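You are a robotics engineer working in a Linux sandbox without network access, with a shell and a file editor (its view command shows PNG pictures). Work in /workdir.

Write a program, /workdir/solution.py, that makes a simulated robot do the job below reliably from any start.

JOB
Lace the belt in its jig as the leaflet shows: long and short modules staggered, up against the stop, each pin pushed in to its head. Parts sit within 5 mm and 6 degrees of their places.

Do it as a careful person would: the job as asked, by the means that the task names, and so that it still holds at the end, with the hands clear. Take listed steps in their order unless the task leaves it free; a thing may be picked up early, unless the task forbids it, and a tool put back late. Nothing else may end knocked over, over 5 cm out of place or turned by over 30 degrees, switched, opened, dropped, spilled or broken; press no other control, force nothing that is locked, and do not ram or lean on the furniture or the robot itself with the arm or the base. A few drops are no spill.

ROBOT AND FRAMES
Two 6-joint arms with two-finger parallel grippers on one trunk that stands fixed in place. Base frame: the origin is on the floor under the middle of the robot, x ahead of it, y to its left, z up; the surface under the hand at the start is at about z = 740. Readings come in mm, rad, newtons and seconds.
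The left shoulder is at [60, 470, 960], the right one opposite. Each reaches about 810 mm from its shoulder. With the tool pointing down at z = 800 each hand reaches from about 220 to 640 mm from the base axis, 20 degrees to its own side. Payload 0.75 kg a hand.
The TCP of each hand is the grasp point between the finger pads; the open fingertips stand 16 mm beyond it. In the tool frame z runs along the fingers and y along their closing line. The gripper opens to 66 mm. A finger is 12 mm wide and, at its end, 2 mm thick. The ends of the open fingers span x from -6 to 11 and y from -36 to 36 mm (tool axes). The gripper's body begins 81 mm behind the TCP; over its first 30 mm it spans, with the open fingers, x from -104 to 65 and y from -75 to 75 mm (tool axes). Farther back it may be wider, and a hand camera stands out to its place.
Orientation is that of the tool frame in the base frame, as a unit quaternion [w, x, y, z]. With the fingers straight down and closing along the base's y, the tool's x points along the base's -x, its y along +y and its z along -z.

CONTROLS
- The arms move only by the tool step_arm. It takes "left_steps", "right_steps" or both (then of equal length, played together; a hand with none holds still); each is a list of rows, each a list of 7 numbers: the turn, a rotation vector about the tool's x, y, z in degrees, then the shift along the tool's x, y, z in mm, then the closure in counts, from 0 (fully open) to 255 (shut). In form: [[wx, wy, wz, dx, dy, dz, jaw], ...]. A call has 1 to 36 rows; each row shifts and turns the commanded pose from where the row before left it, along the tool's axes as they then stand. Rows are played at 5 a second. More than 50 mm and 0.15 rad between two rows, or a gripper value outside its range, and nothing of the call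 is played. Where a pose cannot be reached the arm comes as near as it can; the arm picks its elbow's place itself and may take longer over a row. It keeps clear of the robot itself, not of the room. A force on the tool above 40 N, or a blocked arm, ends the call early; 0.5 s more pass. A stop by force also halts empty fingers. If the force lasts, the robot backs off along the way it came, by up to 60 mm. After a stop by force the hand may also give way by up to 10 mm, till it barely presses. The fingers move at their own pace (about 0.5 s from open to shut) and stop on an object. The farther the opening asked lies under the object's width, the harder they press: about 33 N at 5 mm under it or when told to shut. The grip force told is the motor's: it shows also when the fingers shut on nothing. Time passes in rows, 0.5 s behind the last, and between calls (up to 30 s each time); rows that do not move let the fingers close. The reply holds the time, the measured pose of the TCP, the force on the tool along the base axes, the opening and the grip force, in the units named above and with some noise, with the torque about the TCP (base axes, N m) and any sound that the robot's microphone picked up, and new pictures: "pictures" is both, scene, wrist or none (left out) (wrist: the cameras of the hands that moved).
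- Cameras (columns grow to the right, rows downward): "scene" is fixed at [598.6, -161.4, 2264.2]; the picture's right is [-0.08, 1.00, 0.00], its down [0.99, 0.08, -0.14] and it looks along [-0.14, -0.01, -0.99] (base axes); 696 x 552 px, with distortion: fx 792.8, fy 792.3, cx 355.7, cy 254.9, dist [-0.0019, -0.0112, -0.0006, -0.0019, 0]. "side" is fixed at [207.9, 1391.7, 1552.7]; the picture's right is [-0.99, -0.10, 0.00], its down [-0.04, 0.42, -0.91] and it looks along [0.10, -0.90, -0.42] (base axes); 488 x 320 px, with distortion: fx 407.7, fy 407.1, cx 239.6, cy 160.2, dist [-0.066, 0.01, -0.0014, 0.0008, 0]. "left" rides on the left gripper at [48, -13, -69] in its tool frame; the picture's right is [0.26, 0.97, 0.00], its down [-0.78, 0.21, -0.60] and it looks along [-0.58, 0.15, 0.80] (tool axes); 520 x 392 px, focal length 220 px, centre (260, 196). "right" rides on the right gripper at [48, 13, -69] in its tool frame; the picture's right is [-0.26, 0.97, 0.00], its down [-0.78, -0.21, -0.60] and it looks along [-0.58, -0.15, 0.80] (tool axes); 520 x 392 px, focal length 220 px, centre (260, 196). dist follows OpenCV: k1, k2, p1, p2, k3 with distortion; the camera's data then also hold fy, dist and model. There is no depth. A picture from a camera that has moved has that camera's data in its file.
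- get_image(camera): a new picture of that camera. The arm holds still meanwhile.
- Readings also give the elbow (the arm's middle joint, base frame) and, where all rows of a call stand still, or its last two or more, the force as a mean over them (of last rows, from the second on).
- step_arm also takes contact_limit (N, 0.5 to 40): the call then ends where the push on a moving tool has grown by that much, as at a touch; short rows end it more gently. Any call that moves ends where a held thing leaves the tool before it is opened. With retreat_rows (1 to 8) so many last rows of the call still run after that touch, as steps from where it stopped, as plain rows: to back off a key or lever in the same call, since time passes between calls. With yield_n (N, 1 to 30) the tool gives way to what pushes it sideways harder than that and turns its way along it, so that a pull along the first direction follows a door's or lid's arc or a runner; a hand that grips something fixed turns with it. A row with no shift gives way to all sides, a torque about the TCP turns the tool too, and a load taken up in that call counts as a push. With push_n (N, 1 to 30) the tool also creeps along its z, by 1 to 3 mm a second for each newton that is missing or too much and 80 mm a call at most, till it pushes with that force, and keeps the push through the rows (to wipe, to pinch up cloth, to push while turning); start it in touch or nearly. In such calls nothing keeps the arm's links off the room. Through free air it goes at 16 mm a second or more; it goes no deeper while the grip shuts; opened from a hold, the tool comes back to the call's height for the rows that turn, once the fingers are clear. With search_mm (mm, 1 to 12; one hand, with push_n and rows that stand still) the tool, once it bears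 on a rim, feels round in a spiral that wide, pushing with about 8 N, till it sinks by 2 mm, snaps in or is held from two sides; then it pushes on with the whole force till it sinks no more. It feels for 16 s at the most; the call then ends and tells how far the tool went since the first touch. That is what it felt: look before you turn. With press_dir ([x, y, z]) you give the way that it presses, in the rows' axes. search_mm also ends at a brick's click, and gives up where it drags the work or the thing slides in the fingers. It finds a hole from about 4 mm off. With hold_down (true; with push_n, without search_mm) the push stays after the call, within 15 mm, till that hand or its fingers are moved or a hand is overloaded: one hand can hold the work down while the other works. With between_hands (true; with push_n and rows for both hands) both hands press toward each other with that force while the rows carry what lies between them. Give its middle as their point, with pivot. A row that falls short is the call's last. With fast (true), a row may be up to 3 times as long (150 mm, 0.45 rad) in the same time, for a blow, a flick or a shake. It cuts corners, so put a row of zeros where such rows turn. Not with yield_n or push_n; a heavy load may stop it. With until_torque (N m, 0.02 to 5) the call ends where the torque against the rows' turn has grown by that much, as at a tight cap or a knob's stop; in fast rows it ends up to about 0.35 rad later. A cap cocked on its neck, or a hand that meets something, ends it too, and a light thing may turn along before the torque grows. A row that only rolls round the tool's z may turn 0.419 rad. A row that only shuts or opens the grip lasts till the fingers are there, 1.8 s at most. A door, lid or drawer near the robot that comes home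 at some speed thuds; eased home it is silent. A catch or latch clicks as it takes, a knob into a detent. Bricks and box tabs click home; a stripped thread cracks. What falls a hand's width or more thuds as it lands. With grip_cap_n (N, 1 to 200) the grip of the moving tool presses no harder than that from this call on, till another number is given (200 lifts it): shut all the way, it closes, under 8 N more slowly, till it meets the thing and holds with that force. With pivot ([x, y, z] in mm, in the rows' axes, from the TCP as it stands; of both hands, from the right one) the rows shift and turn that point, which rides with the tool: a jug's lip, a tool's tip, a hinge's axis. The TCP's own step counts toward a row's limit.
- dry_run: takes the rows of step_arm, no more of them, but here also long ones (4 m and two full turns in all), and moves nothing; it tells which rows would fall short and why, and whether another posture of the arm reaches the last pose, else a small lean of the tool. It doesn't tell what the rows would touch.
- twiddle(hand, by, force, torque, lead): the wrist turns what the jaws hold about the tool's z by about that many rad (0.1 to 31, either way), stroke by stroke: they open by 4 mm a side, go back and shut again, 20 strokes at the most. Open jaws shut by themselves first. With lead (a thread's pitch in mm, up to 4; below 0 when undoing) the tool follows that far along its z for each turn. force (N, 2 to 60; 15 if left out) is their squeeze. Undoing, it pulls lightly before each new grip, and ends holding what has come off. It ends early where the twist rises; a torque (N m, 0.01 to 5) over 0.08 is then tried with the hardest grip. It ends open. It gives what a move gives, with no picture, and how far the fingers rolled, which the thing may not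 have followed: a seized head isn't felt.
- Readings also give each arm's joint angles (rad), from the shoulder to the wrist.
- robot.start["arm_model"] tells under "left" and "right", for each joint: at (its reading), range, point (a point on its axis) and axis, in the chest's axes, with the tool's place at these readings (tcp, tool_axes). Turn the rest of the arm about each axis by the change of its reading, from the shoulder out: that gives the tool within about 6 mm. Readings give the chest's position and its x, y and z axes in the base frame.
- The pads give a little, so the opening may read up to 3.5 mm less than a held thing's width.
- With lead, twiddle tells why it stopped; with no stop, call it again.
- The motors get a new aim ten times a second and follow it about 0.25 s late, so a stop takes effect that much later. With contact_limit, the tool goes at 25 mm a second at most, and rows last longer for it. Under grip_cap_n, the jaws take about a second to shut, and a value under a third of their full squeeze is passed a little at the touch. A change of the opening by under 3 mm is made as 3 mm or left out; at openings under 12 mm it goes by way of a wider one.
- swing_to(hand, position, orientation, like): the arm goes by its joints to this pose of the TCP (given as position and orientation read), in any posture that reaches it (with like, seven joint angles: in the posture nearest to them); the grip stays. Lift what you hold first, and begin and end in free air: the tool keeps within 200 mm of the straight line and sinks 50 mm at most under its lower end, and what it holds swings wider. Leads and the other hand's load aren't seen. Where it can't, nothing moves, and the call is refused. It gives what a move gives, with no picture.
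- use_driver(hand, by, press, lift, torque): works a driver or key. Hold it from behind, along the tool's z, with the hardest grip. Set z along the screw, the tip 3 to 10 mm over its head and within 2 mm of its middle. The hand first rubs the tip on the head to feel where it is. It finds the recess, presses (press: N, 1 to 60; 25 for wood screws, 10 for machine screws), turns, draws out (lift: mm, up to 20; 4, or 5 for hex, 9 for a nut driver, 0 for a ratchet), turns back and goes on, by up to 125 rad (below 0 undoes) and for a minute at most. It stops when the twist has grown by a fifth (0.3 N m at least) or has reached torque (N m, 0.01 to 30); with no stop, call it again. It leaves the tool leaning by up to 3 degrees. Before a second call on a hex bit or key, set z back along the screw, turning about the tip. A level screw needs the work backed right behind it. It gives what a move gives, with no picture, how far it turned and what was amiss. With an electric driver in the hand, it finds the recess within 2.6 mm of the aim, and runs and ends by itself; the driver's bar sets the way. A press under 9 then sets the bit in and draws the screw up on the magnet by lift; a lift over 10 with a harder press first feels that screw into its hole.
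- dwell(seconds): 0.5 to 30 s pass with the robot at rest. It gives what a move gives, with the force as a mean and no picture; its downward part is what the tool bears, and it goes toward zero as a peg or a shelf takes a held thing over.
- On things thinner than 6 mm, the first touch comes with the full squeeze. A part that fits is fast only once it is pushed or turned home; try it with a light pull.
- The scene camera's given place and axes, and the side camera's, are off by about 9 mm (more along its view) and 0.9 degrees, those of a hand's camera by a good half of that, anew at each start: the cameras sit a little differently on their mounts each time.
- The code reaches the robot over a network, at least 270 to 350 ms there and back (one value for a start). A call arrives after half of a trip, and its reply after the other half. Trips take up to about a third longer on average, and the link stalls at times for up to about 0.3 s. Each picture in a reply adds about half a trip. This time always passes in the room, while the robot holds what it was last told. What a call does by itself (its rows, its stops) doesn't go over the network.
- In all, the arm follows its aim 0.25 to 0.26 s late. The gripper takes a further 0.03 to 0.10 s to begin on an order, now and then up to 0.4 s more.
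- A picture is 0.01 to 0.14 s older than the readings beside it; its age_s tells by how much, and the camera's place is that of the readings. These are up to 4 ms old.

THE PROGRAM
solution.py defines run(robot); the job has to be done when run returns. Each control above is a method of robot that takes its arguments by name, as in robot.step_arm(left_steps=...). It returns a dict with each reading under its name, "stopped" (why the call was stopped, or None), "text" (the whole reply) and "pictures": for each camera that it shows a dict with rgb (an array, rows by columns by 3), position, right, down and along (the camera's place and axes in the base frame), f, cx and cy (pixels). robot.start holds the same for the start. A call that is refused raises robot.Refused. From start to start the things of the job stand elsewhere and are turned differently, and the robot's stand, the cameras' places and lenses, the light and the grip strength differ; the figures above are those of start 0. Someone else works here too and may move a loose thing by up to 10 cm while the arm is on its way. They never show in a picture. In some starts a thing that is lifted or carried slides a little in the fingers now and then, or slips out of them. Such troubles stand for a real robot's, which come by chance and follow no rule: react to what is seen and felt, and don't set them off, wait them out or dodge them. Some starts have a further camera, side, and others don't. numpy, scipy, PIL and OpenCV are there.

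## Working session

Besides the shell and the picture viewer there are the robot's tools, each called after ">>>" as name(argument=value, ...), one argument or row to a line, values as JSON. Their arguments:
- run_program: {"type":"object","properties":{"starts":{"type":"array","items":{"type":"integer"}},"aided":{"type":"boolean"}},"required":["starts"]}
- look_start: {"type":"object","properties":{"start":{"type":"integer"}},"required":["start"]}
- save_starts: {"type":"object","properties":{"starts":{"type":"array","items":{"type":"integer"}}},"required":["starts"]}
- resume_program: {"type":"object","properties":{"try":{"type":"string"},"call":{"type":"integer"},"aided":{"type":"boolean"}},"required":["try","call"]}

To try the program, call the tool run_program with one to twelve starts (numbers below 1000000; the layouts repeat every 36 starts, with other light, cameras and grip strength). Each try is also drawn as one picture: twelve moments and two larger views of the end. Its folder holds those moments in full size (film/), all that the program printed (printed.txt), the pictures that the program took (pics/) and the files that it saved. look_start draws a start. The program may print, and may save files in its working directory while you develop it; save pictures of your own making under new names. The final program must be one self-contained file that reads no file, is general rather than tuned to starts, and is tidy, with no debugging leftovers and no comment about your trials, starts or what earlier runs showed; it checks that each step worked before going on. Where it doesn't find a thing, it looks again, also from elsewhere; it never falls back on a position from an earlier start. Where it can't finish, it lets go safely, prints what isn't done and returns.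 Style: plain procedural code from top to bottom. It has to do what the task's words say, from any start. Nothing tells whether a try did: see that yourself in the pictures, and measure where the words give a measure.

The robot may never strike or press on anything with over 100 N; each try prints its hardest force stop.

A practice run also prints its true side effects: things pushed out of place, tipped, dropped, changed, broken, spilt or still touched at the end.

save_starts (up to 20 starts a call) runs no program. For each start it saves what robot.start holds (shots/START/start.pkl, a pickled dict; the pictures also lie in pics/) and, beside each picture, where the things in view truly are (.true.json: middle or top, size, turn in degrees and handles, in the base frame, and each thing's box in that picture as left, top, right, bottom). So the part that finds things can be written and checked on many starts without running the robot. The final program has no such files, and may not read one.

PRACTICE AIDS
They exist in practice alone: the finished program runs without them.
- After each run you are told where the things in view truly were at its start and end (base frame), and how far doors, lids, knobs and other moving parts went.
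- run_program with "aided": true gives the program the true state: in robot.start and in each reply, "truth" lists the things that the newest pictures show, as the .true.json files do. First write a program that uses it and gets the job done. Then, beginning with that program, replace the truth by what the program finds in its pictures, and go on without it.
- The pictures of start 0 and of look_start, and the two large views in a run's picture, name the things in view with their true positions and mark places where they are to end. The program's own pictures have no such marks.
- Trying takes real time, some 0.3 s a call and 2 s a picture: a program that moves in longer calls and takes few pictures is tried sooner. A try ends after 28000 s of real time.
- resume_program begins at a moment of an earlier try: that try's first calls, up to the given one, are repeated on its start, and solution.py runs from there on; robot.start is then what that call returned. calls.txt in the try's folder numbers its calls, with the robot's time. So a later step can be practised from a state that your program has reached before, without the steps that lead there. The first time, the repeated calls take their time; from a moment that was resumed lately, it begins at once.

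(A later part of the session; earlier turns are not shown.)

```bash
cd /workdir && cat src/40_filter.py src/90_dev.py
```

```text
# ---------------------------------------------------------------- the arms' geometry

def new_arm(start, hand):
    model = start["arm_model"][hand]
    axes, points = np.array(model["axis"])[JOINTS], np.array(model["point"])[JOINTS]
    base = shift(*start["chest position"])
    return SimpleNamespace(
        base=base, shoulder=apply(base, points[1]), points=points, axes=axes / norm(axes, axis=1, keepdims=True),
        at=np.array(model["at"])[JOINTS], limits=np.array(model["range"])[JOINTS],
        tool=pose(model["tcp"], Rotation.from_matrix(np.array(model["tool_axes"]).T).as_matrix()),
        joints=np.array(model["at"])[JOINTS], command=None, jaw=0.0, opening=FULL_OPENING, held=None,
        drift=np.zeros(6), drift_variance=SCATTER ** 2)


def forward(arm, joints):
    """The tool's pose at these joint angles, and the twist of each joint."""
    frame, axes, points = arm.base, [], []
    for axis, point, angle in zip(arm.axes, arm.points, joints - arm.at):
        axes.append(frame[:3, :3] @ axis)
        points.append(apply(frame, point))
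        spin = cv2.Rodrigues(axis * angle)[0]
        frame = frame @ pose(point - spin @ point, spin)
    return frame @ arm.tool, np.hstack([np.cross(points, axes), axes]).T


def refine(arm, joints, target):
    for _ in range(3):
        frame, twists = forward(arm, joints)
        joints = joints + np.linalg.lstsq(adjoint(inv(frame)) @ twists, to_twist(inv(frame) @ target), rcond=None)[0]
    return joints


def inverse(arm, target):
    """Joint angles for a tool pose with the elbow up and the wrist bent down, or None out of reach."""
    wrist = target[:3, 3] - HAND_LENGTH * target[:3, 2] - arm.shoulder
    if not 150 < norm(wrist) < ARM_LENGTH - 4:
        return None
    bend = 2 * np.arccos(norm(wrist) / ARM_LENGTH)
    joints = np.array([arm.axes[0, 2] * np.arctan2(wrist[1], wrist[0]),
                       np.arccos(wrist[2] / norm(wrist)) - bend / 2 - ELBOW_OFFSET, bend + ELBOW_OFFSET, 0, 1, 0])
    for joint, column in ((3, 2), (4, 2), (5, 0)):
        frame, twists = forward(arm, joints)
        axis, now, goal = twists[3:, joint], frame[:3, column], target[:3, column]
        joints[joint] += np.arctan2(axis @ np.cross(now, goal), now @ goal - (axis @ now) * (axis @ goal))
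    return refine(arm, joints, target)


# ---------------------------------------------------------------- the filter

def put(w, name, value, spread, parent=None):
    """Enter a pose or a set of joint errors into the filter, or start it afresh."""
    index = w.index.setdefault(name, slice(6 * len(w.index), 6 * len(w.index) + 6))
    w.cov = np.pad(w.cov, (0, 6 * len(w.index) - len(w.cov)))
    w.value[name], w.parent[name] = value, parent
    w.cov[index, :] = w.cov[:, index] = 0
    w.cov[index, index] = np.diag(np.square(spread))


def loosen(w, name, spread, about=np.eye(4)):
    """Allow for a thing having been moved; about is a frame given in the thing's own."""
    root = adjoint(about) * spread
    w.cov[w.index[name], w.index[name]] += root @ root.T


def joint_errors(w, hand):
    return w.value[hand + " zero"] + w.value[hand + " bend"]


def chain(w, name):
    """Pose of a hand, camera or thing in the base frame, and its twist for each number in the filter."""
    jac = np.zeros((6, len(w.cov)))
    if name in HANDS:
        frame, twists = forward(w.arm[name], w.arm[name].joints + joint_errors(w, name))
        jac[:, w.index[name + " zero"]] = jac[:, w.index[name + " bend"]] = twists
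        return frame, jac
    frame, jac = chain(w, w.parent[name]) if w.parent[name] else (np.eye(4), jac)
    frame = frame @ w.value[name]
    jac[:, w.index[name]] += adjoint(frame)
    return frame, jac


def where(w, name):
    return chain(w, name)[0]


def relative(w, camera, name):
    """Pose of a thing in a camera's frame, and its twist for each number in the filter."""
    (eye, eye_jac), (frame, jac) = chain(w, camera), chain(w, name)
    return inv(eye) @ frame, adjoint(inv(frame)) @ (jac - eye_jac)


def update(w, camera, name, seen, noise):
    """Iterated Kalman step for one thing as one camera sees it."""
    before, change, carry = dict(w.value), np.zeros(len(w.cov)), np.eye(len(w.cov))
    for _ in range(3):
        place, jac = relative(w, camera, name)
        jac = jac @ carry
        miss = to_twist(inv(seen.place) @ place) - jac @ change
        gain = w.cov @ jac.T @ inv(np.eye(6) + seen.information @ (jac @ w.cov @ jac.T + noise))
        change = gain @ (seen.pull - seen.information @ miss)
        for key, value in before.items():
            index = w.index[key]
            if value.ndim == 1:
                w.value[key] = value + change[index]
            else:
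                step = from_twist(change[index])
                w.value[key], carry[index, index] = value @ step, adjoint(inv(step))
    cov = carry @ (w.cov - gain @ seen.information @ jac @ w.cov) @ carry.T
    w.cov = (cov + cov.T) / 2


def take_readings(w, reply):
    """Note joints and openings; the errors that change with posture fade as the joints move."""
    for hand, arm in w.arm.items():
        joints = np.array(reply[hand + "_joint angles"])[JOINTS]
        rotation = Rotation.from_quat(np.roll(reply[hand + "_orientation"], -1))
        read = pose(reply[hand + "_position"], rotation.as_matrix())
        frame, twists = forward(arm, joints)
        scale = np.array([0.01, 0.01, 0.01, 1, 1, 1])
        jac = np.vstack([scale[:, None] * (adjoint(inv(frame)) @ twists), np.eye(6)])
        joints = joints + np.linalg.lstsq(jac, np.r_[scale * to_twist(inv(frame) @ read), np.zeros(6)], rcond=None)[0]
        moved, index = np.abs(joints - arm.joints), w.index[hand + " bend"]
        keep = np.exp(-norm(moved * (1, 1, 1, 0.5, 0.5, 0.25)) / 0.7)
        w.value[hand + " bend"] = w.value[hand + " bend"] * keep
        w.cov[index, :] *= keep
        w.cov[:, index] *= keep
        w.cov[index, index] += np.diag((1 - keep ** 2) * np.square(BEND_SPREAD) + np.minimum(moved / 3, 0.0005) ** 2)
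        arm.joints, arm.opening = joints, reply[hand + "_opening"]


def new_world(robot):
    start = robot.start
    w = SimpleNamespace(robot=robot, value={}, parent={}, index={}, cov=np.zeros((0, 0)), kind={}, laid={},
                        threaded=set(), laced=set(), unfound={}, missed=Counter(), leaflet=np.zeros((0, 3)),
                        arm={hand: new_arm(start, hand) for hand in HANDS})
    put(w, "scene camera", stated_camera(start["pictures"]["scene"]), amounts(10, 10, 15, 1, 1, 1))
    for hand in HANDS:
        put(w, hand + " zero", np.zeros(6), np.radians([1.5, 1.5, 1.5, 2.2, 2.2, 2.2]))
        put(w, hand + " bend", np.zeros(6), BEND_SPREAD)
        put(w, hand + " fingers", np.eye(4), np.zeros(6), hand)
    take_readings(w, start)
    for hand in HANDS:
        mount = inv(where(w, hand)) @ stated_camera(start["pictures"][hand])
        put(w, hand + " camera", mount, amounts(4, 4, 5, 0.6, 0.6, 0.6), hand)
    return w


# ---------------------------------------------------------------- looking

def visible_edges(w, view, name, place):
    eye, kind = inv(place)[:3, 3], w.kind.get(name)
    if kind is None:
        samples = finger_edges(w.arm[w.parent[name]].opening)
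    else:
        samples = module_edges(kind, eye) if kind in CELLS else jig_edges(eye) if kind == "jig" else pin_edges(eye)
    points = apply(place, samples[:, :3])
    x, y = project(view.picture, points).T
    rows, columns = view.hidden.shape
    inside = (points[:, 2] > 25) & (x > 3) & (x < columns - 4) & (y > 3) & (y < rows - 4)
    if kind is None:
        return samples[inside]
    at = y[inside].astype(int), x[inside].astype(int)
    head = (samples[inside, 0] == PIN_HALF) & view.near_blue[at]
    inside[inside] = head | ~view.hidden[at]
    frame = where(w, name)
    for other in w.kind:
        if inside.any() and other != name and w.kind[other] in CELLS:
            into = inv(where(w, other)) @ frame
            inside[inside] = ~covered(w.kind[other], apply(into, samples[inside, :3]), apply(into, eye))
    return samples[inside]


def sighting_noise(middle, eye):
    """Covariance of the error that all edges of one thing in one picture share."""
    ray = eye - middle
    far = max(norm(ray) / 100, 0.8)
    along = pose(middle, Rotation.align_vectors([ray], [(0, 0, 1)])[0].as_matrix())
    slant = np.hypot(0.2 * far, 0.06 * far ** 2)
    root = adjoint(along) * amounts(0.08 * far, 0.08 * far, 0.18 * far ** 2, slant, slant, 0.05 * far)
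    return root @ root.T


def refit(w, view, name, mean, root, place, radius):
    """Fit the edges that a thing shows at this place, starting from there; None if it shows too few."""
    samples = visible_edges(w, view, name, place)
    if len(samples) < 24:
        return None
    return fit_edges(view, samples, mean, root, np.linalg.solve(root, to_twist(inv(mean) @ place)), radius)


def best_fit(fits):
    return max(filter(None, fits), key=lambda fit: fit.quality - 0.002 * fit.surprise ** 2, default=None)


def measure(w, view, name, widest=7.0):
    """Fit one thing's edges and feed the filter, unless its place is more than widest mm in doubt."""
    mean, jac = relative(w, view.camera, name)
    samples = visible_edges(w, view, name, mean)
    if len(samples) < 24:
        return False
    noise = sighting_noise(samples[:, :3].mean(0), inv(mean)[:3, 3])
    variances, directions = np.linalg.eigh(jac @ w.cov @ jac.T + noise)
    root = directions * np.sqrt(np.maximum(variances, 0))
    pixels, normals, motion = linearise(view.picture, mean, samples)
    spread = np.percentile(norm(motion @ root, axis=(1, 2)), 70)
    doubt = spread * np.median(apply(mean, samples[:, :3])[:, 2]) / view.picture["f"]
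    lost = name == "jig" and doubt > 8
    if doubt > widest:
        return False
    if spread < 1.6:
        best = fit_edges(view, samples, mean, root, np.zeros(6), 2.0 + 2 * spread)
    else:
        radius = min(3.0 + spread / 2, 14.0)
        starts = likely_starts(view, samples, pixels, normals, motion @ root, spread)
        best = best_fit([fit_edges(view, samples, mean, root, start, radius) for start in starts])
        if lost:
            places = [best.place @ shift(*way) for far in range(-96, 97, 16) for way in ((far, 0), (0, far))]
            best = best_fit([refit(w, view, name, mean, root, place, radius) for place in places])
        best = best and refit(w, view, name, mean, root, best.place, 3.0)
        if not best:
            return False
    view.quality[name] = best.quality
    if best.quality < (SURE_FIT if lost else GOOD_FIT) or best.surprise > 7:
        return False
    update(w, view.camera, name, best, noise)
    view.seen.add(name)
    return True


def follow(w, view, name, widest, shifts, about=np.eye(4)):
    """Measure a thing that may have shifted by any of these growing amounts; the least that fits well counts."""
    start, outcomes = (w.value, w.cov), []
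    for level, spread in enumerate(shifts):
        w.value, w.cov = dict(start[0]), start[1].copy()
        loosen(w, name, spread, about)
        if measure(w, view, name, widest + 4 * norm(spread[:3]) * level):
            outcomes.append((view.quality[name] - 0.1 * level, view.quality[name], w.value, w.cov))
        if name not in view.quality or name in view.seen and view.quality[name] >= SURE_FIT:
            break
    w.value, w.cov = start
    if outcomes:
        _, view.quality[name], w.value, w.cov = max(outcomes, key=lambda outcome: outcome[0])
    return bool(outcomes)


def new_view(w, source, picture):
    image = balanced(picture["rgb"])
    hidden = np.zeros(image.shape[:2], bool)
    if source in HANDS:
        hidden = finger_mask(picture, w.value[source + " camera"], w.arm[source].opening)
    near_blue = cv2.dilate((contrast(image, "pin") > 35).astype(np.uint8), np.ones((19, 19), np.uint8)) > 0
    return SimpleNamespace(picture=picture, camera=source + " camera", hidden=hidden, near_blue=near_blue, seen=set(),
                           quality={}, channels=np.stack([contrast(image, channel) for channel in CHANNELS]))


def snapshot(w, source):
    return new_view(w, source, w.robot.get_image(camera=source)["pictures"][source])


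def measure_around(w, view, but=None):
    """Measure the things near a hand camera that have not been tried in this view, nearest first."""
    eye = where(w, view.camera)[:3, 3]
    distance = {name: norm(where(w, name)[:3, 3] - eye) for name in w.kind}
    distance["jig"] -= 150
    for name in sorted(distance, key=distance.get):
        if distance[name] < 300 and name not in view.quality and name != but:
            pushed = [amounts(2.5, 2.5, 0, 0, 0, 2.5)] if name in w.laid.values() and distance[name] < 150 else []
            follow(w, view, name, 80.0 if name == "jig" else 5.0, [np.zeros(6), *pushed])




# ================================================================ development only
import pickle, time, sys, os, traceback
np.set_printoptions(precision=1, suppress=True, linewidth=220, sign=" ")
DEV = SimpleNamespace(calls=0, pics=0, reply=None, cpu=time.process_time(), stop=None, resume=None, views=[], moves=[], w=None, verbose=1, most=1400, shown=16, test=None, drops={})
_print, _log = print, open("log.txt", "w")


def print(*a, **k):
    k["flush"] = True
    _print(*a, **k, file=_log)


class Spy:
    def __init__(self, robot):
        self.robot, self.start, self.Refused = robot, robot.start, robot.Refused

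    def __getattr__(self, name):
        def call(**kw):
            DEV.calls += 1
            if DEV.calls > DEV.most:
                raise Halt
            reply = getattr(self.robot, name)(**kw)
            DEV.reply = reply
            text = reply.get("text", "")
            if reply.get("stopped"):
                print(f"  !! call {DEV.calls} {name} stopped: {reply['stopped']}")
            for line in text.splitlines():
                if "out of reach" in line:
                    _note(f"  SHORT {line[line.find('row'):][:100]}")
                if "sound" in line.lower() or "heard" in line.lower() or "short" in line.lower().split(":")[0]:
                    print(f"  !! call {DEV.calls}: {line[:200]}")
            return reply
        return call


def _deg(m):
    t = to_twist(m)
    return np.r_[t[:3], np.degrees(t[3:])]


def _wrap(name, before=None, after=None):
    f = globals()[name]

    def g(*a, **k):
        if before:
            before(*a, **k)
        r = f(*a, **k)
        if after:
            after(r, *a, **k)
        return r
    globals()[name] = g


def _after_look(view, w, hand, sought=None):
    DEV.pics += 1
    held = w.arm[hand].held
    jig = inv(where(w, "jig"))
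    text = ""
    if held:
        m = jig @ where(w, held)
        if w.kind[held] == "pin":
            m = m @ shift(x=-PIN_HALF)
        text = f"{held} in jig {_deg(m)} hand {_deg(w.value[held])[:3]}"
    elif sought in w.kind:
        text = f"{sought} at {where(w, sought)[:3, 3]} {heading(where(w, sought)):.1f} slope {np.degrees(np.arcsin(where(w, sought)[2, 0])):.1f}"
    q = " ".join(f"{n.replace('ong ', '').replace('hort ', '').replace('in ', '')}{'=' if n in view.seen else '!'}{int(v * 100)}" for n, v in view.quality.items())
    print(f"  look {DEV.pics} c{DEV.calls} {hand[0]} {sys._getframe(2).f_code.co_name}/{sys._getframe(3).f_code.co_name} {text} o={w.arm[hand].opening} | {q}")
    marks = []
    for n in view.quality:
        if n in w.kind:
            M = relative(w, view.camera, n)[0]
            marks.append((n, n in view.seen, project(view.picture, apply(M, visible_edges(w, view, n, M)[:, :3])).astype(np.float32)))
    state = {k: v for k, v in vars(w).items() if k != "robot"}
    state["cov"] = w.cov.astype(np.float32)
    pickle.dump(dict(n=DEV.pics, hand=hand, picture={**view.picture, "rgb": cv2.imencode(".jpg", view.picture["rgb"], [1, 97])[1]}, marks=marks,
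                     value=dict(w.value), kind=dict(w.kind), parent=dict(w.parent), joints=w.arm[hand].joints, truth=DEV.reply.get("truth")), open("views.pkl", "ab"))


def _before_drive(w, hand, goals, *a, **k):
    DEV.from_ = w.arm[hand].joints, np.c_[w.arm[hand].drift, np.sqrt(w.arm[hand].drift_variance)]


def _after_drive(r, w, hand, goals, speed=30.0, touching=False):
    arm = w.arm[hand]
    DEV.moves.append((DEV.calls, hand, DEV.from_[0], goals, arm.joints, DEV.from_[1], touching, speed, DEV.reply.get(hand + "_force")))
    if DEV.verbose > 1:
        print(f"    drive c{DEV.calls} way {(goals[-1] - (goals[-2] if len(goals) > 1 else DEV.from_[0])) * 1e3} miss {(arm.joints - goals[-1]) * 1e3} F {DEV.reply.get(hand + '_force')}")


class Halt(Exception):
    pass


def _checkpoint(label):
    def f(w, *a):
        print(f"== {label} {a} call {DEV.calls} t={DEV.reply['time_s'] if DEV.reply and 'time_s' in DEV.reply else 0} cpu={time.process_time() - DEV.cpu:.0f}", flush=True)
        pickle.dump(({k: v for k, v in vars(w).items() if k != "robot"}, DEV.calls, DEV.pics), open(f"state_{DEV.calls}.pkl", "wb"))
        if DEV.stop == (label, *a):
            raise Halt
    return f


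def _belt(r, w, *a):
    print("   belt", " ".join(f"{k[0]}{'LR'[k[1]]}{_deg(displacement(w, n, *k))[[0, 1, 5]]}" for k, n in w.laid.items()))


def _note(text):
    print(text)
    DEV.notes.append(f"c{DEV.calls} {text.strip()}")


def _grip_text(grip):
    return f"tip {apply(grip, (0, 0, TIP_Z))} tilt {np.degrees(np.arccos(-grip[2, 2])):.0f} close {heading(grip @ turn('z', 90)):.0f}"


DEV.notes, DEV.outs = [], {}
_wrap("look", after=_after_look)
_wrap("drive", _before_drive, _after_drive)
_wrap("lay_module", _checkpoint("lay"), _belt)
_wrap("lace_pin", _checkpoint("pin"), _belt)
_wrap("close_up", _checkpoint("close"), _belt)
_wrap("search", after=lambda r, w, kinds: (_note if any(missing(w, k) for k in kinds) else print)(f"  search {kinds} missing {[missing(w, k) for k in kinds]} " + str({n: where(w, n)[:2, 3].round().tolist() for k in kinds for n in loose(w, k)})))
_wrap("take", lambda w, hand, name, half, grip, *a: print(f"  take {hand} {name} {where(w, name)[:3, 3]} {heading(where(w, name)):.0f} half {half} {_grip_text(grip)}"))
_wrap("clear_hands", lambda w: DEV.notes.append(f"c{DEV.calls} MISHAP " + (f"SLIP {[a.held for a in w.arm.values()]} z {[round(where(w, a.held)[2, 3]) for a in w.arm.values() if a.held]}" if "held thing left" in str(sys.exc_info()[1]) else str(sys.exc_info()[1]))))
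_wrap("spot", after=lambda r, w, v, n: print("  spot", n, r, n in w.kind and _deg(where(w, n))))
_wrap("end_width", after=lambda r, w, v, n, e: print(f"  width {n} {e} {r}"))
_wrap("tamp", lambda w, *a: _note(f"  tamp {a} {_deg(from_twist(seating(w, *a)))}"))
_wrap("standing_out", after=lambda r, w, h: (print(f"  out {h} {r:.1f}"), DEV.outs.setdefault(h, []).append(round(float(r), 1))))
_wrap("push_along", after=lambda r, w, t, way, lag: r or _note(f"  LAG {(t[-1] - where(w, 'right'))[:3, 3] @ way:.1f} to go"))
_wrap("settle", lambda *a: setattr(DEV, "c0", DEV.calls), lambda r, *a: DEV.verbose > 1 and print(f"    settle {DEV.calls - DEV.c0} calls worst {r:.2f}"))
_run, _new_world, _wake, _bearings, _lay, _lace = run, new_world, wake, get_bearings, lay_module, lace_pin


def new_world(robot):
    if DEV.resume:
        state, DEV.calls, DEV.pics = pickle.load(open(DEV.resume, "rb"))
        DEV.w = SimpleNamespace(robot=robot, **{"missed": Counter(), **state})
    else:
        DEV.w = _new_world(robot)
    return DEV.w


def wake(w):
    if not DEV.resume:
        _wake(w)


def get_bearings(w):
    if not DEV.resume:
        _bearings(w)
    if DEV.test:
        test, DEV.test = DEV.test, None
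        test(w)


_slide = slide_in


def slide_in(w, name, row, side):
    at = DEV.drops.pop((row, side), None)
    if at:
        place = where(w, "jig") @ shift(at[0], at[1])
        if len(at) > 2:
            other = min(loose(w, at[2]), key=lambda n: norm(where(w, n)[:2, 3] - w.arm["right"].shoulder[:2]))
            place = shift(at[0], at[1]) @ where(w, other)
        travel(w, "right", lying(*place[:2, 3], TABLE + CARRY_HEIGHT, heading(where(w, "jig")) + 8) @ inv(w.value[name]), where(w, "right")[2, 3])
        set_opening(w, "right", 20.0)
        set_opening(w, "right", 0.0)
        truth = w.robot.get_image(camera="scene").get("truth") or []
        _note(f"  DROP {name} {at} " + str([(t["centre"], t["yaw"], t["tilt"]) for t in truth if "module" in t["name"] and norm(np.subtract(t["centre"][:2], place[:2, 3])) < 60]))
        raise Trouble("test drop")
    _slide(w, name, row, side)


def test_grips(w):
    global grips_on
    every = grips_on
    grip = {k: knuckle_grip(k, 2, 10) for k in CELLS}
    names = sorted(loose(w, "long") + loose(w, "short"), key=lambda n: -min(norm(where(w, n)[:2, 3] - w.arm[h].shoulder[:2]) for h in HANDS))
    for n, pick in zip(names, DEV.picks):
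        grips_on = lambda kind: [(c, g) for c, g in every(kind) if pick(kind, apply(g, (0, 0, TIP_Z)), np.degrees(np.arccos(-g[2, 2])))]
        try:
            _note(f"  near {n} {bring_near(w, n, grip[w.kind[n]])}")
        except Trouble as t:
            _note(f"trouble {t}")
            clear_hands(w)
    raise Halt


def lay_module(w, row, side):
    if (row, side) not in w.laid or sys._getframe(1).f_code.co_name != "persist" or row == max(w.laid)[0] and row - 1 not in w.threaded:
        _lay(w, row, side)


def lace_pin(w, hinge):
    if hinge not in w.laced or len(w.laced) == 4:
        _lace(w, hinge)


def run(robot):
    t0 = time.time()
    try:
        _run(Spy(robot))
    except Halt:
        pass
    except Exception:
        _print("CRASH", traceback.format_exc()[-600:])
    pickle.dump(DEV.moves, open("moves.pkl", "wb"))
    w = DEV.w
    _print("NOTES", *[n[:110] for n in DEV.notes[:DEV.shown]], len(DEV.notes), sep="\n  ")
    _print("OUTS", DEV.outs)
    _print(f"END calls {DEV.calls} pics {DEV.pics} real {time.time() - t0:.0f}s cpu {time.process_time() - DEV.cpu:.0f}s laid {len(w.laid)} laced {len(w.laced)} zero", w.value["right zero"] * 1e3, w.value["left zero"] * 1e3)


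#OPTIONS
```

```bash
cd /workdir && ls runs/042_start217 | head -20; wc runs/042_start217/log.txt; grep -n -i "mishap\|trouble\|STEP" runs/042_start217/log.txt | head -60
```

```text
calls.txt
film
film.png
log.txt
moves.pkl
pics
printed.txt
solution.py
state_126.pkl
state_130.pkl
state_18.pkl
state_185.pkl
state_207.pkl
state_231.pkl
state_251.pkl
state_273.pkl
state_296.pkl
state_317.pkl
state_342.pkl
state_46.pkl
  311  4723 25540 runs/042_start217/log.txt
54:Mishap: long 4 is not where it was.
91:  !! call 205 step_arm stopped: stopped in row 12 (right hand): the held thing left the tool; the commanded pose is now the measured one
92:Mishap: the right arm was stopped (stopped in row 12 (right hand): the held thing left the tool; the commanded pose is now the measured one).
109:Mishap: the fingers do not get down beside pin 4.
125:Mishap: the fingers do not get down beside pin 4.
141:Mishap: the right hand has lost its load.
158:Mishap: the fingers do not get down beside pin 4.
174:Mishap: the fingers do not get down beside pin 4.
192:Mishap: the right hand has lost its load.
246:Mishap: pin 1 does not enter its hinge.
287:Mishap: the pin is not in its hinge.
310:Mishap: the fingers do not get down beside pin 3.
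```

```bash
cd /workdir && sed -n 76,311p runs/042_start217/log.txt | cut -c1-230
```

```text
== pin (0,) call 185 t=0 cpu=44
== lay (1, 0) call 185 t=0 cpu=44
   belt 0L[-0.2  0.1  0.1] 0R[-0.6  0.2 -0.2] 1L[-0.6  0.1  0.1] 1R[-0.7  0.6  0.1]
== lay (1, 1) call 185 t=0 cpu=44
   belt 0L[-0.2  0.1  0.1] 0R[-0.6  0.2 -0.2] 1L[-0.6  0.1  0.1] 1R[-0.7  0.6  0.1]
  look 53 c189 r locate/size_up pin 3 at [ 386.9 -447.3  758. ] -57.4 slope -0.6 o=65.6 | p3=100
  width pin 3 -1 5.25
  width pin 3 1 9.0
  look 54 c191 r locate/size_up pin 3 at [ 386.9 -447.2  757.9] -57.5 slope -0.1 o=65.6 | p3=100
  width pin 3 -1 5.75
  width pin 3 1 8.75
  take right pin 3 [ 386.9 -447.2  757.9] -57 half 0 tip [-24.4  -0.   -6.4] tilt 30 close 90
  look 55 c195 r locate/approach pin 3 at [ 387.4 -447.   757.8] -57.5 slope -0.1 o=20.4 | p3=100
  look 56 c197 r locate/approach pin 3 at [ 387.5 -446.8  757.6] -57.5 slope 0.1 o=20.4 | p3=100
  look 57 c204 r check_load/take pin 3 in jig [ 283.7 -182.9   59.2   -1.3    3.4   32.5] hand [-12.8  -0.1 -10.6] o=4.8 | p3=60
  !! call 205 step_arm stopped: stopped in row 12 (right hand): the held thing left the tool; the commanded pose is now the measured one
Mishap: the right arm was stopped (stopped in row 12 (right hand): the held thing left the tool; the commanded pose is now the measured one).
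== pin (0,) call 207 t=515.2 cpu=45
== lay (1, 0) call 207 t=515.2 cpu=45
   belt 0L[-0.3  0.1  0.1] 0R[-0.6  0.2 -0.2] 1L[-0.6  0.1  0.1] 1R[-0.7  0.6  0.1]
== lay (1, 1) call 207 t=515.2 cpu=45
   belt 0L[-0.3  0.1  0.1] 0R[-0.6  0.2 -0.2] 1L[-0.6  0.1  0.1] 1R[-0.7  0.6  0.1]
  search ['pin'] missing [0] {'pin 1': [354.0, -466.0], 'pin 2': [290.0, -508.0], 'pin 3': [322.0, -487.0], 'pin 4': [478.0, -344.0]}
  look 58 c214 r locate/size_up pin 4 at [ 476.7 -348.2  745. ] -87.4 slope -3.0 o=66.0 | p4=100 jig=92 s4=96 l1=100
  width pin 4 -1 5.25
  width pin 4 1 9.0
  look 59 c216 r locate/size_up pin 4 at [ 476.5 -347.3  744.1] -88.1 slope 0.7 o=66.0 | p4=100 jig=96 s4=94 l1=97
  width pin 4 -1 5.25
  width pin 4 1 9.0
  take right pin 4 [ 476.5 -347.3  744.1] -88 half 0 tip [-24.3  -0.   -2.7] tilt 20 close 90
  look 60 c220 r locate/approach pin 4 at [ 476.7 -347.4  744.1] -88.0 slope 0.7 o=19.7 | p4=100 jig=100
  look 61 c222 r locate/approach pin 4 at [ 476.8 -347.4  744.1] -88.0 slope 0.7 o=19.7 | p4=100
  look 62 c227 r locate/take pin 4 at [ 476.9 -347.4  744.1] -88.0 slope 0.8 o=20.1 | p4=100
Mishap: the fingers do not get down beside pin 4.
== pin (0,) call 231 t=576.0 cpu=54
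== lay (1, 0) call 231 t=576.0 cpu=54
   belt 0L[-0.2  0.1  0.2] 0R[-0.6  0.3  0. ] 1L[-0.6  0.   0.1] 1R[-0.7  0.6  0.1]
== lay (1, 1) call 231 t=576.0 cpu=54
   belt 0L[-0.2  0.1  0.2] 0R[-0.6  0.3  0. ] 1L[-0.6  0.   0.1] 1R[-0.7  0.6  0.1]
  look 63 c234 r locate/size_up pin 4 at [ 476.  -346.8  743.8] -87.7 slope 0.7 o=65.6 | p4=100 jig=100
  width pin 4 -1 5.5
  width pin 4 1 8.75
  look 64 c236 r locate/size_up pin 4 at [ 476.3 -347.   743.8] -88.0 slope 1.1 o=65.6 | p4=100 jig=100 s4=97 l1=96
  width pin 4 -1 5.5
  width pin 4 1 9.0
  take right pin 4 [ 476.3 -347.   743.8] -88 half 0 tip [-24.3  -0.   -2.2] tilt 20 close 90
  look 65 c240 r locate/approach pin 4 at [ 476.7 -347.2  743.8] -88.0 slope 1.1 o=20.4 | p4=100 jig=100
  look 66 c242 r locate/approach pin 4 at [ 476.7 -347.2  743.8] -88.0 slope 1.1 o=20.4 | p4=100
  look 67 c247 r locate/take pin 4 at [ 476.9 -347.2  743.8] -88.0 slope 1.1 o=20.7 | p4=100
Mishap: the fingers do not get down beside pin 4.
== pin (0,) call 251 t=611.8 cpu=55
== lay (1, 0) call 251 t=611.8 cpu=55
   belt 0L[-0.3  0.1  0.2] 0R[-0.7  0.3  0.1] 1L[-0.7 -0.   0.2] 1R[-0.7  0.6  0.1]
== lay (1, 1) call 251 t=611.8 cpu=55
   belt 0L[-0.3  0.1  0.2] 0R[-0.7  0.3  0.1] 1L[-0.7 -0.   0.2] 1R[-0.7  0.6  0.1]
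  look 68 c254 r locate/size_up pin 1 at [ 352.8 -467.4  756.9] -57.1 slope -0.1 o=66.0 | p1=100
  width pin 1 -1 5.25
  width pin 1 1 8.75
  look 69 c256 r locate/size_up pin 1 at [ 352.7 -467.3  756.8] -57.2 slope 0.4 o=66.0 | p1=100
  width pin 1 -1 5.5
  width pin 1 1 9.0
  take right pin 1 [ 352.7 -467.3  756.8] -57 half 0 tip [-24.4  -0.   -6.4] tilt 30 close 90
  look 70 c260 r locate/approach pin 1 at [ 352.8 -467.2  756.8] -57.2 slope 0.4 o=20.1 | p1=100
  look 71 c262 r locate/approach pin 1 at [ 352.6 -467.1  756.8] -57.2 slope 0.5 o=20.1 | p1=100
  look 72 c270 r check_load/take pin 1 in jig [ 302.9 -216.4   40.9    0.6   -0.4   33.1] hand [-17.5   0.    0.5] o=2.4 | p1!32
Mishap: the right hand has lost its load.
== pin (0,) call 273 t=653.6 cpu=56
== lay (1, 0) call 273 t=653.6 cpu=56
   belt 0L[-0.3  0.1  0.2] 0R[-0.7  0.3  0.1] 1L[-0.7 -0.   0.2] 1R[-0.7  0.6  0.1]
== lay (1, 1) call 273 t=653.6 cpu=56
   belt 0L[-0.3  0.1  0.2] 0R[-0.7  0.3  0.1] 1L[-0.7 -0.   0.2] 1R[-0.7  0.6  0.1]
  search ['pin'] missing [0] {'pin 1': [355.0, -469.0], 'pin 2': [289.0, -508.0], 'pin 3': [321.0, -487.0], 'pin 4': [477.0, -343.0]}
  look 73 c279 r locate/size_up pin 4 at [ 476.7 -348.4  744.9] -87.5 slope -1.9 o=66.0 | p4=100 jig=100 l1=96
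  width pin 4 -1 5.25
  width pin 4 1 8.75
  look 74 c281 r locate/size_up pin 4 at [ 476.5 -347.6  744.2] -88.0 slope 0.5 o=66.0 | p4=100 jig=97 s4=97 l1=96
  width pin 4 -1 5.5
  width pin 4 1 9.0
  take right pin 4 [ 476.5 -347.6  744.2] -88 half 0 tip [-24.3  -0.   -2.9] tilt 20 close 90
  look 75 c285 r locate/approach pin 4 at [ 476.8 -347.7  744.2] -88.1 slope 0.6 o=19.4 | p4=100 jig=100
  look 76 c287 r locate/approach pin 4 at [ 476.5 -347.7  744.3] -88.0 slope 0.6 o=19.4 | p4=100
  look 77 c292 r locate/take pin 4 at [ 477.  -347.7  744.2] -88.0 slope 0.6 o=18.4 | p4=100
Mishap: the fingers do not get down beside pin 4.
== pin (0,) call 296 t=713.1 cpu=66
== lay (1, 0) call 296 t=713.1 cpu=66
   belt 0L[-0.4  0.1  0.3] 0R[-0.8  0.4  0.2] 1L[-0.7 -0.   0.2] 1R[-0.7  0.6  0.2]
== lay (1, 1) call 296 t=713.1 cpu=66
   belt 0L[-0.4  0.1  0.3] 0R[-0.8  0.4  0.2] 1L[-0.7 -0.   0.2] 1R[-0.7  0.6  0.2]
  look 78 c299 r locate/size_up pin 4 at [ 476.8 -347.4  743.9] -87.9 slope 0.5 o=65.6 | p4=100 jig=100
  width pin 4 -1 5.5
  width pin 4 1 9.0
  look 79 c301 r locate/size_up pin 4 at [ 476.3 -347.4  744. ] -88.0 slope 0.7 o=65.6 | p4=100 jig=100 s4=96 l1=90
  width pin 4 -1 5.25
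  width pin 4 1 9.0
  take right pin 4 [ 476.3 -347.4  744. ] -88 half 0 tip [-24.3  -0.   -2.6] tilt 20 close 90
  look 80 c305 r locate/approach pin 4 at [ 476.4 -348.2  744. ] -88.0 slope 0.7 o=20.4 | p4=100
  look 81 c307 r locate/approach pin 4 at [ 476.1 -348.2  744. ] -88.0 slope 0.8 o=20.4 | p4=100
  look 82 c313 r locate/take pin 4 at [ 476.5 -348.2  743.9] -88.0 slope 0.8 o=19.7 | p4=100
Mishap: the fingers do not get down beside pin 4.
== pin (0,) call 317 t=750.7 cpu=67
== lay (1, 0) call 317 t=750.7 cpu=67
   belt 0L[-0.4  0.1  0.3] 0R[-0.8  0.4  0.2] 1L[-0.7 -0.   0.3] 1R[-0.8  0.6  0.2]
== lay (1, 1) call 317 t=750.7 cpu=67
   belt 0L[-0.4  0.1  0.3] 0R[-0.8  0.4  0.2] 1L[-0.7 -0.   0.3] 1R[-0.8  0.6  0.2]
  look 83 c320 r locate/size_up pin 1 at [ 353.9 -469.8  757. ] -57.8 slope -0.3 o=66.0 | p1=100
  width pin 1 -1 5.25
  width pin 1 1 8.75
  look 84 c322 r locate/size_up pin 1 at [ 353.8 -469.6  756.9] -58.0 slope 0.4 o=66.0 | p1=100
  width pin 1 -1 5.5
  width pin 1 1 8.75
  take right pin 1 [ 353.8 -469.6  756.9] -58 half 0 tip [-24.4  -0.   -6.4] tilt 30 close 90
  look 85 c326 r locate/approach pin 1 at [ 354.2 -469.5  756.9] -58.0 slope 0.4 o=19.7 | p1=100
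  look 86 c328 r locate/approach pin 1 at [ 354.1 -469.6  756.8] -58.0 slope 0.5 o=19.7 | p1=100
  look 87 c335 r check_load/take pin 1 in jig [ 305.9 -214.5   58.7   -1.3    3.9   32.2] hand [-14.   -0.1  -9.9] o=4.8 | p1=64
  look 88 c337 r check_load/thread pin 1 in jig [161.7 -45.5  28.8  -0.2  -1.5   0.1] hand [-13.1  -0.1 -11.4] o=4.8 | p1=61 jig=97 p4=50
  look 89 c339 r check_load/thread pin 1 in jig [157.4 -42.4   9.2   0.2  -1.4  -0.6] hand [-13.1  -0.1 -11.4] o=4.8 | p1!32 p4=67
Mishap: the right hand has lost its load.
== pin (0,) call 342 t=796.9 cpu=68
== lay (1, 0) call 342 t=796.9 cpu=68
   belt 0L[-0.4  0.1  0.3] 0R[-0.8  0.4  0.2] 1L[-0.7 -0.   0.3] 1R[-0.8  0.7  0.2]
== lay (1, 1) call 342 t=796.9 cpu=68
   belt 0L[-0.4  0.1  0.3] 0R[-0.8  0.4  0.2] 1L[-0.7 -0.   0.3] 1R[-0.8  0.7  0.2]
  search ['pin'] missing [0] {'pin 1': [318.0, -486.0], 'pin 2': [286.0, -506.0], 'pin 3': [468.0, -344.0], 'pin 4': [484.0, -331.0]}
  look 90 c349 r locate/size_up pin 4 at [ 484.6 -336.2  745.2] -89.3 slope -2.1 o=66.0 | p4=100 jig=98 s4=98 l1=100
  width pin 4 -1 5.0
  width pin 4 1 9.0
  look 91 c351 r locate/size_up pin 4 at [ 484.4 -335.3  744.4] -89.9 slope 0.7 o=66.0 | p4=100 jig=98 s4=84 l1=98
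  width pin 4 -1 5.5
  width pin 4 1 9.0
  look 92 c354 r locate/size_up pin 3 at [ 467.4 -349.2  745. ] -87.2 slope -1.7 o=66.0 | p3=100 jig=100 p4=92
  width pin 3 -1 5.25
  width pin 3 1 9.0
  look 93 c356 r locate/size_up pin 3 at [ 467.4 -348.2  744.1] -87.7 slope 0.7 o=66.0 | p3=100 jig=100 p4=100 s4=100 l1=86
  width pin 3 -1 5.5
  width pin 3 1 8.75
  look 94 c359 r locate/size_up pin 1 at [ 318.1 -488.8  756. ] -57.3 slope -0.1 o=66.0 | p1=100
  width pin 1 -1 5.0
  width pin 1 1 8.75
  look 95 c361 r locate/size_up pin 1 at [ 317.9 -488.4  756. ] -57.5 slope 0.5 o=66.0 | p1=100
  width pin 1 -1 5.5
  width pin 1 1 9.0
  take right pin 1 [ 317.9 -488.4  756. ] -57 half 0 tip [-24.4  -0.   -6.4] tilt 30 close 90
  look 96 c365 r locate/approach pin 1 at [ 318.1 -488.4  756. ] -57.4 slope 0.6 o=19.4 | p1=100
  look 97 c367 r locate/approach pin 1 at [ 318.1 -488.3  755.9] -57.4 slope 0.7 o=19.4 | p1=100
  look 98 c374 r check_load/take pin 1 in jig [ 334.8 -240.3   71.5   -4.8   17.8   32.5] hand [-23.7  -0.   -9. ] o=4.4 | p1=60
  look 99 c376 r check_load/thread pin 1 in jig [162.7 -45.   36.9   0.2  10.7  -1. ] hand [-24.8  -0.6  -2.8] o=4.8 | p1=76 p4=57 p3=100
  look 100 c378 r check_load/thread pin 1 in jig [162.6 -40.7  14.7   0.3   1.5  -0.5] hand [-24.5  -0.7  -0.7] o=4.8 | p1=82 p4=77 p3!100
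  look 101 c385 r check_load/thread pin 1 in jig [152.2 -43.1   8.5   1.3   4.7  -0.5] hand [-23.6  -0.8   2.9] o=4.8 | p1=80 p4=83 p3=100
  look 102 c387 r check_load/thread pin 1 in jig [150.1 -43.8   8.5   4.    1.   -0. ] hand [-23.4  -0.9   4. ] o=4.8 | p1=80 p4=58 p3=100
  look 103 c394 r check_load/thread pin 1 in jig [149.1 -46.8   8.3   4.9   3.2   0.5] hand [-22.4  -0.9   7.3] o=4.8 | p1=72 p4!44 p3=100
  LAG 17.5 to go
  look 104 c397 r check_load/thread pin 1 in jig [148.5 -48.7   4.7  -0.2   0.7   0.9] hand [-22.3  -1.2   8.7] o=4.8 | p1=70 p4!42 p3=100
  look 105 c404 r check_load/thread pin 1 in jig [152.1 -41.9   6.9   4.2  -1.4   0.1] hand [-22.2  -1.    9.6] o=4.8 | p1=77 p4=67 p3!25
  look 106 c411 r check_load/thread pin 1 in jig [151.3 -42.2   7.7   4.9  -1.1   0.2] hand [-22.2  -0.9  10.2] o=4.8 | p1=68 p4=57 p3!3
  look 107 c418 r check_load/thread pin 1 in jig [151.8 -42.3   8.9   5.4  -1.1   0.4] hand [-22.2  -0.9  10.9] o=4.8 | p1=66 p4=67 p3!1
  LAG 20.2 to go
  look 108 c421 r check_load/thread pin 1 in jig [153.5 -46.    9.    0.2  -0.6   0.8] hand [-22.7  -0.6  10.8] o=4.8 | p1=51 p4!43 p3!42
  look 109 c428 r check_load/thread pin 1 in jig [152.6 -44.9   8.6   1.3  -0.7   0.2] hand [-22.7  -0.6  11.1] o=4.8 | p1=69 p4!32 p3!36
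  LAG 20.7 to go
  look 110 c431 r check_load/thread pin 1 in jig [153.9 -38.9  12.1   1.5   1.2  -0.1] hand [-22.9  -0.4  11.7] o=4.8 | p1=52 p4=57 p3!0
  look 111 c438 r check_load/thread pin 1 in jig [154.2 -38.8  10.8   0.7  -1.    0.3] hand [-22.8  -0.3  11.9] o=4.8 | p1=51 p4=59 p3!0
  look 112 c445 r check_load/thread pin 1 in jig [155.1 -36.7  12.6  -2.1  -0.7  -0. ] hand [-22.7  -0.3  12.1] o=4.8 | p1=54 p4=56 p3!0
  look 113 c452 r check_load/thread pin 1 in jig [155.5 -34.7  12.8  -5.2  -1.2   0. ] hand [-22.7  -0.3  12.2] o=4.8 | p1=50 p4=54 p3!1
  LAG 22.8 to go
  look 114 c455 r check_load/thread pin 1 in jig [163.3 -39.7  11.2   0.8  -2.1  -0.2] hand [-31.3  -0.3  14.9] o=4.8 | p1=51 p4!47 p3!0
  look 115 c462 r check_load/thread pin 1 in jig [163.3 -39.2  11.3   0.2  -2.6  -1.1] hand [-31.7  -0.3  14. ] o=4.8 | p1=51 p4!47 p3!22
  look 116 c469 r check_load/thread pin 1 in jig [162.3 -37.3  11.6  -0.2  -3.   -0.5] hand [-31.5  -0.3  12.7] o=4.8 | p1=50 p4=57 p3!0
  look 117 c476 r check_load/thread pin 1 in jig [159.9 -36.7  12.7  -1.9   2.2  -0.9] hand [-28.1  -0.3  14.3] o=4.8 | p1=59 p4=64 p3!17
  LAG 26.5 to go
  look 118 c479 r check_load/thread pin 1 in jig [161.2 -39.4  12.6   0.7   2.4  -0.9] hand [-30.2  -0.2  17. ] o=4.8 | p1=58 p4!46 p3!44
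Mishap: pin 1 does not enter its hinge.
== pin (0,) call 483 t=1086.5 cpu=87
== lay (1, 0) call 483 t=1086.5 cpu=87
   belt 0L[-0.4 -0.3  0.3] 0R[-0.8  0.   0.2] 1L[-0.7 -0.4  0.3] 1R[-0.8  0.3  0.2]
== lay (1, 1) call 483 t=1086.5 cpu=87
   belt 0L[-0.4 -0.3  0.3] 0R[-0.8  0.   0.2] 1L[-0.7 -0.4  0.3] 1R[-0.8  0.3  0.2]
  search ['pin'] missing [0] {'pin 1': [287.0, -509.0], 'pin 2': [453.0, -343.0], 'pin 3': [476.0, -322.0], 'pin 4': [445.0, -337.0]}
  look 119 c496 r locate/size_up pin 3 at [ 475.2 -325.7  748.6] -71.7 slope -3.2 o=66.0 | p3=95 jig=94 s4=94 l1=100
  width pin 3 -1 5.5
  width pin 3 1 8.5
  look 120 c498 r locate/size_up pin 3 at [ 475.2 -325.4  748.7] -71.9 slope -2.1 o=66.0 | p3=95 jig=95 s4=92 l1=98
  width pin 3 -1 5.75
  width pin 3 1 8.75
  take right pin 3 [ 475.2 -325.4  748.7] -72 half 0 tip [-24.3  -0.   -1.6] tilt 20 close 90
  look 121 c502 r locate/approach pin 3 at [ 475.  -325.3  748.7] -71.9 slope -2.1 o=19.7 | p3=96 jig=91 s4=94 l1=100
  look 122 c504 r locate/approach pin 3 at [ 475.  -325.4  748.8] -71.8 slope -2.0 o=19.7 | p3=93 jig=93 s4=86
  look 123 c511 r check_load/take pin 3 in jig [155.1 -78.5  44.4  -0.6   4.8  18.8] hand [-25.2  -2.2   6.8] o=4.8 | p3=87 jig=95 s4=100
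  look 124 c513 r check_load/thread pin 3 in jig [162.7 -45.7  27.7   0.1  -2.    0.1] hand [-24.8  -2.3   7.4] o=4.8 | p3=96 jig=94
  look 125 c515 r check_load/thread pin 3 in jig [155.7 -44.1   5.8   0.1  -1.8   0.4] hand [-24.6  -2.3   7.9] o=4.8 | p3=90 jig=90
  look 126 c522 r check_load/thread pin 3 in jig [152.2 -45.7   6.4  -0.4  -1.8   0.1] hand [-24.5  -2.4   8.2] o=4.8 | p3=93 jig=91
  look 127 c524 r check_load/thread pin 3 in jig [150.8 -44.5   7.   -0.2  -1.6   0.1] hand [-24.4  -2.4   8.3] o=4.8 | p3=91 jig=94 l1=83
  LAG 16.3 to go
  look 128 c527 r check_load/thread pin 3 in jig [155.5 -45.1   6.   -0.2  -1.6  -0.2] hand [-24.2  -2.4   8.6] o=4.8 | p3=95 jig=93
  look 129 c530 r check_load/thread pin 3 in jig [152.3 -44.5   5.2   0.4  -2.1   0.1] hand [-24.1  -2.4   8.7] o=4.8 | p3=90 jig=93
  LAG 16.0 to go
  look 130 c533 r check_load/thread pin 3 in jig [156.6 -44.2   5.8  -0.2  -1.6  -0.3] hand [-23.9  -2.5   9. ] o=4.8 | p3=92 jig=90
  look 131 c535 r check_load/thread pin 3 in jig [152.9 -44.8   7.2  -0.3  -0.9  -0.1] hand [-23.8  -2.5   9.4] o=4.8 | p3=92 jig=94
  look 132 c538 r check_load/thread pin 3 in jig [151.8 -44.3   7.9  -0.3  -0.9  -0.1] hand [-23.6  -2.6   9.6] o=4.8 | p3=93 jig=94 l1=93
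  look 133 c541 r thread/lace_pin pin 3 in jig [132.3 -45.4   7.6  -0.4  -1.1  -0.5] hand [-23.6  -2.5   9.6] o=4.8 | p3=79 jig=91 s4=92 l1=97
  look 134 c547 r standing_out/g  o=40.5 | jig=86 s4=82 l1=100 p2=100 l2=73
  out 0 129.0
  look 135 c563 r standing_out/g  o=40.5 | jig=91 s4=95 l1=99 l2=76 p2=100
  out 0 128.2
  tamp (1, 0) [ 0.1  0.3  0.2 -0.1 -0.1  0.3]
  look 136 c567 r tamp/g  o=19.7 | jig=98 s2=100 l1=98
  look 137 c574 r tamp/g  o=19.7 | jig=98 s2=97 l1=100
  tamp (1, 1) [ 0.2 -0.8  0.3 -0.  -0.   0.6]
  look 138 c577 r tamp/g  o=19.7 | jig=100 l1=99 l2=93 s2=92 p2=100
  look 139 c584 r tamp/g  o=19.7 | jig=100 l1=100 l2=100 s2=96 p2=100
  look 140 c588 r standing_out/g  o=40.5 | jig=90 s4=98 l1=98 l2=78 p2=100
  out 0 120.2
Mishap: the pin is not in its hinge.
== pin (0,) call 593 t=1353.8 cpu=117
== lay (1, 0) call 593 t=1353.8 cpu=117
   belt 0L[-1.2 -0.1  0.2] 0R[-1.4  0.2  0.1] 1L[-0.8 -0.  -0.7] 1R[-1.   0.7  0.1]
== lay (1, 1) call 593 t=1353.8 cpu=117
   belt 0L[-1.2 -0.1  0.2] 0R[-1.4  0.2  0.1] 1L[-0.8 -0.  -0.7] 1R[-1.   0.7  0.1]
  search ['pin'] missing [0] {'pin 1': [287.0, -509.0], 'pin 2': [474.0, -327.0], 'pin 3': [451.0, -340.0], 'pin 4': [443.0, -339.0]}
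  look 141 c607 r locate/size_up pin 2 at [ 475.6 -330.   746.2] -77.0 slope -4.0 o=66.0 | p2=100 jig=96 s4=85 l1=81
  width pin 2 -1 5.0
  width pin 2 1 9.25
  look 142 c609 r locate/size_up pin 2 at [ 474.9 -327.8  743.9] -77.8 slope 0.5 o=66.0 | p2=97 jig=96 s4=86 l1=82
  width pin 2 -1 5.0
  width pin 2 1 9.0
  look 143 c612 r locate/size_up pin 3 at [ 452.1 -347.5  745.2] -86.0 slope -1.4 o=66.0 | p3=100 jig=97 p2=92
  width pin 3 -1 5.25
  width pin 3 1 9.0
  look 144 c614 r locate/size_up pin 3 at [ 452.3 -346.5  743.7] -86.3 slope 0.8 o=66.0 | p3=100 jig=96 p2=99 s4=97 l1=92
  width pin 3 -1 5.5
  width pin 3 1 8.75
  take right pin 3 [ 452.3 -346.5  743.7] -86 half 0 tip [-24.3  -0.   -1.6] tilt 20 close 90
  look 145 c618 r locate/approach pin 3 at [ 452.2 -346.7  743.8] -86.5 slope 0.8 o=19.7 | p3=100 jig=100 p2=100
  look 146 c620 r locate/approach pin 3 at [ 452.2 -346.7  743.8] -86.5 slope 0.9 o=19.7 | p3=100 p2=100
  look 147 c626 r locate/take pin 3 at [ 452.3 -346.6  743.8] -86.4 slope 0.9 o=19.4 | p3=100 p2=100
Mishap: the fingers do not get down beside pin 3.
Not done: pin 1, row 3 left module, row 3 right module, pin 2, row 4 left module, row 4 right module, pin 3, row 5 left module, row 5 right module, pin 4, check of pin 1, check of pin 2, check of pin 3, check of pin 4, check at th
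```

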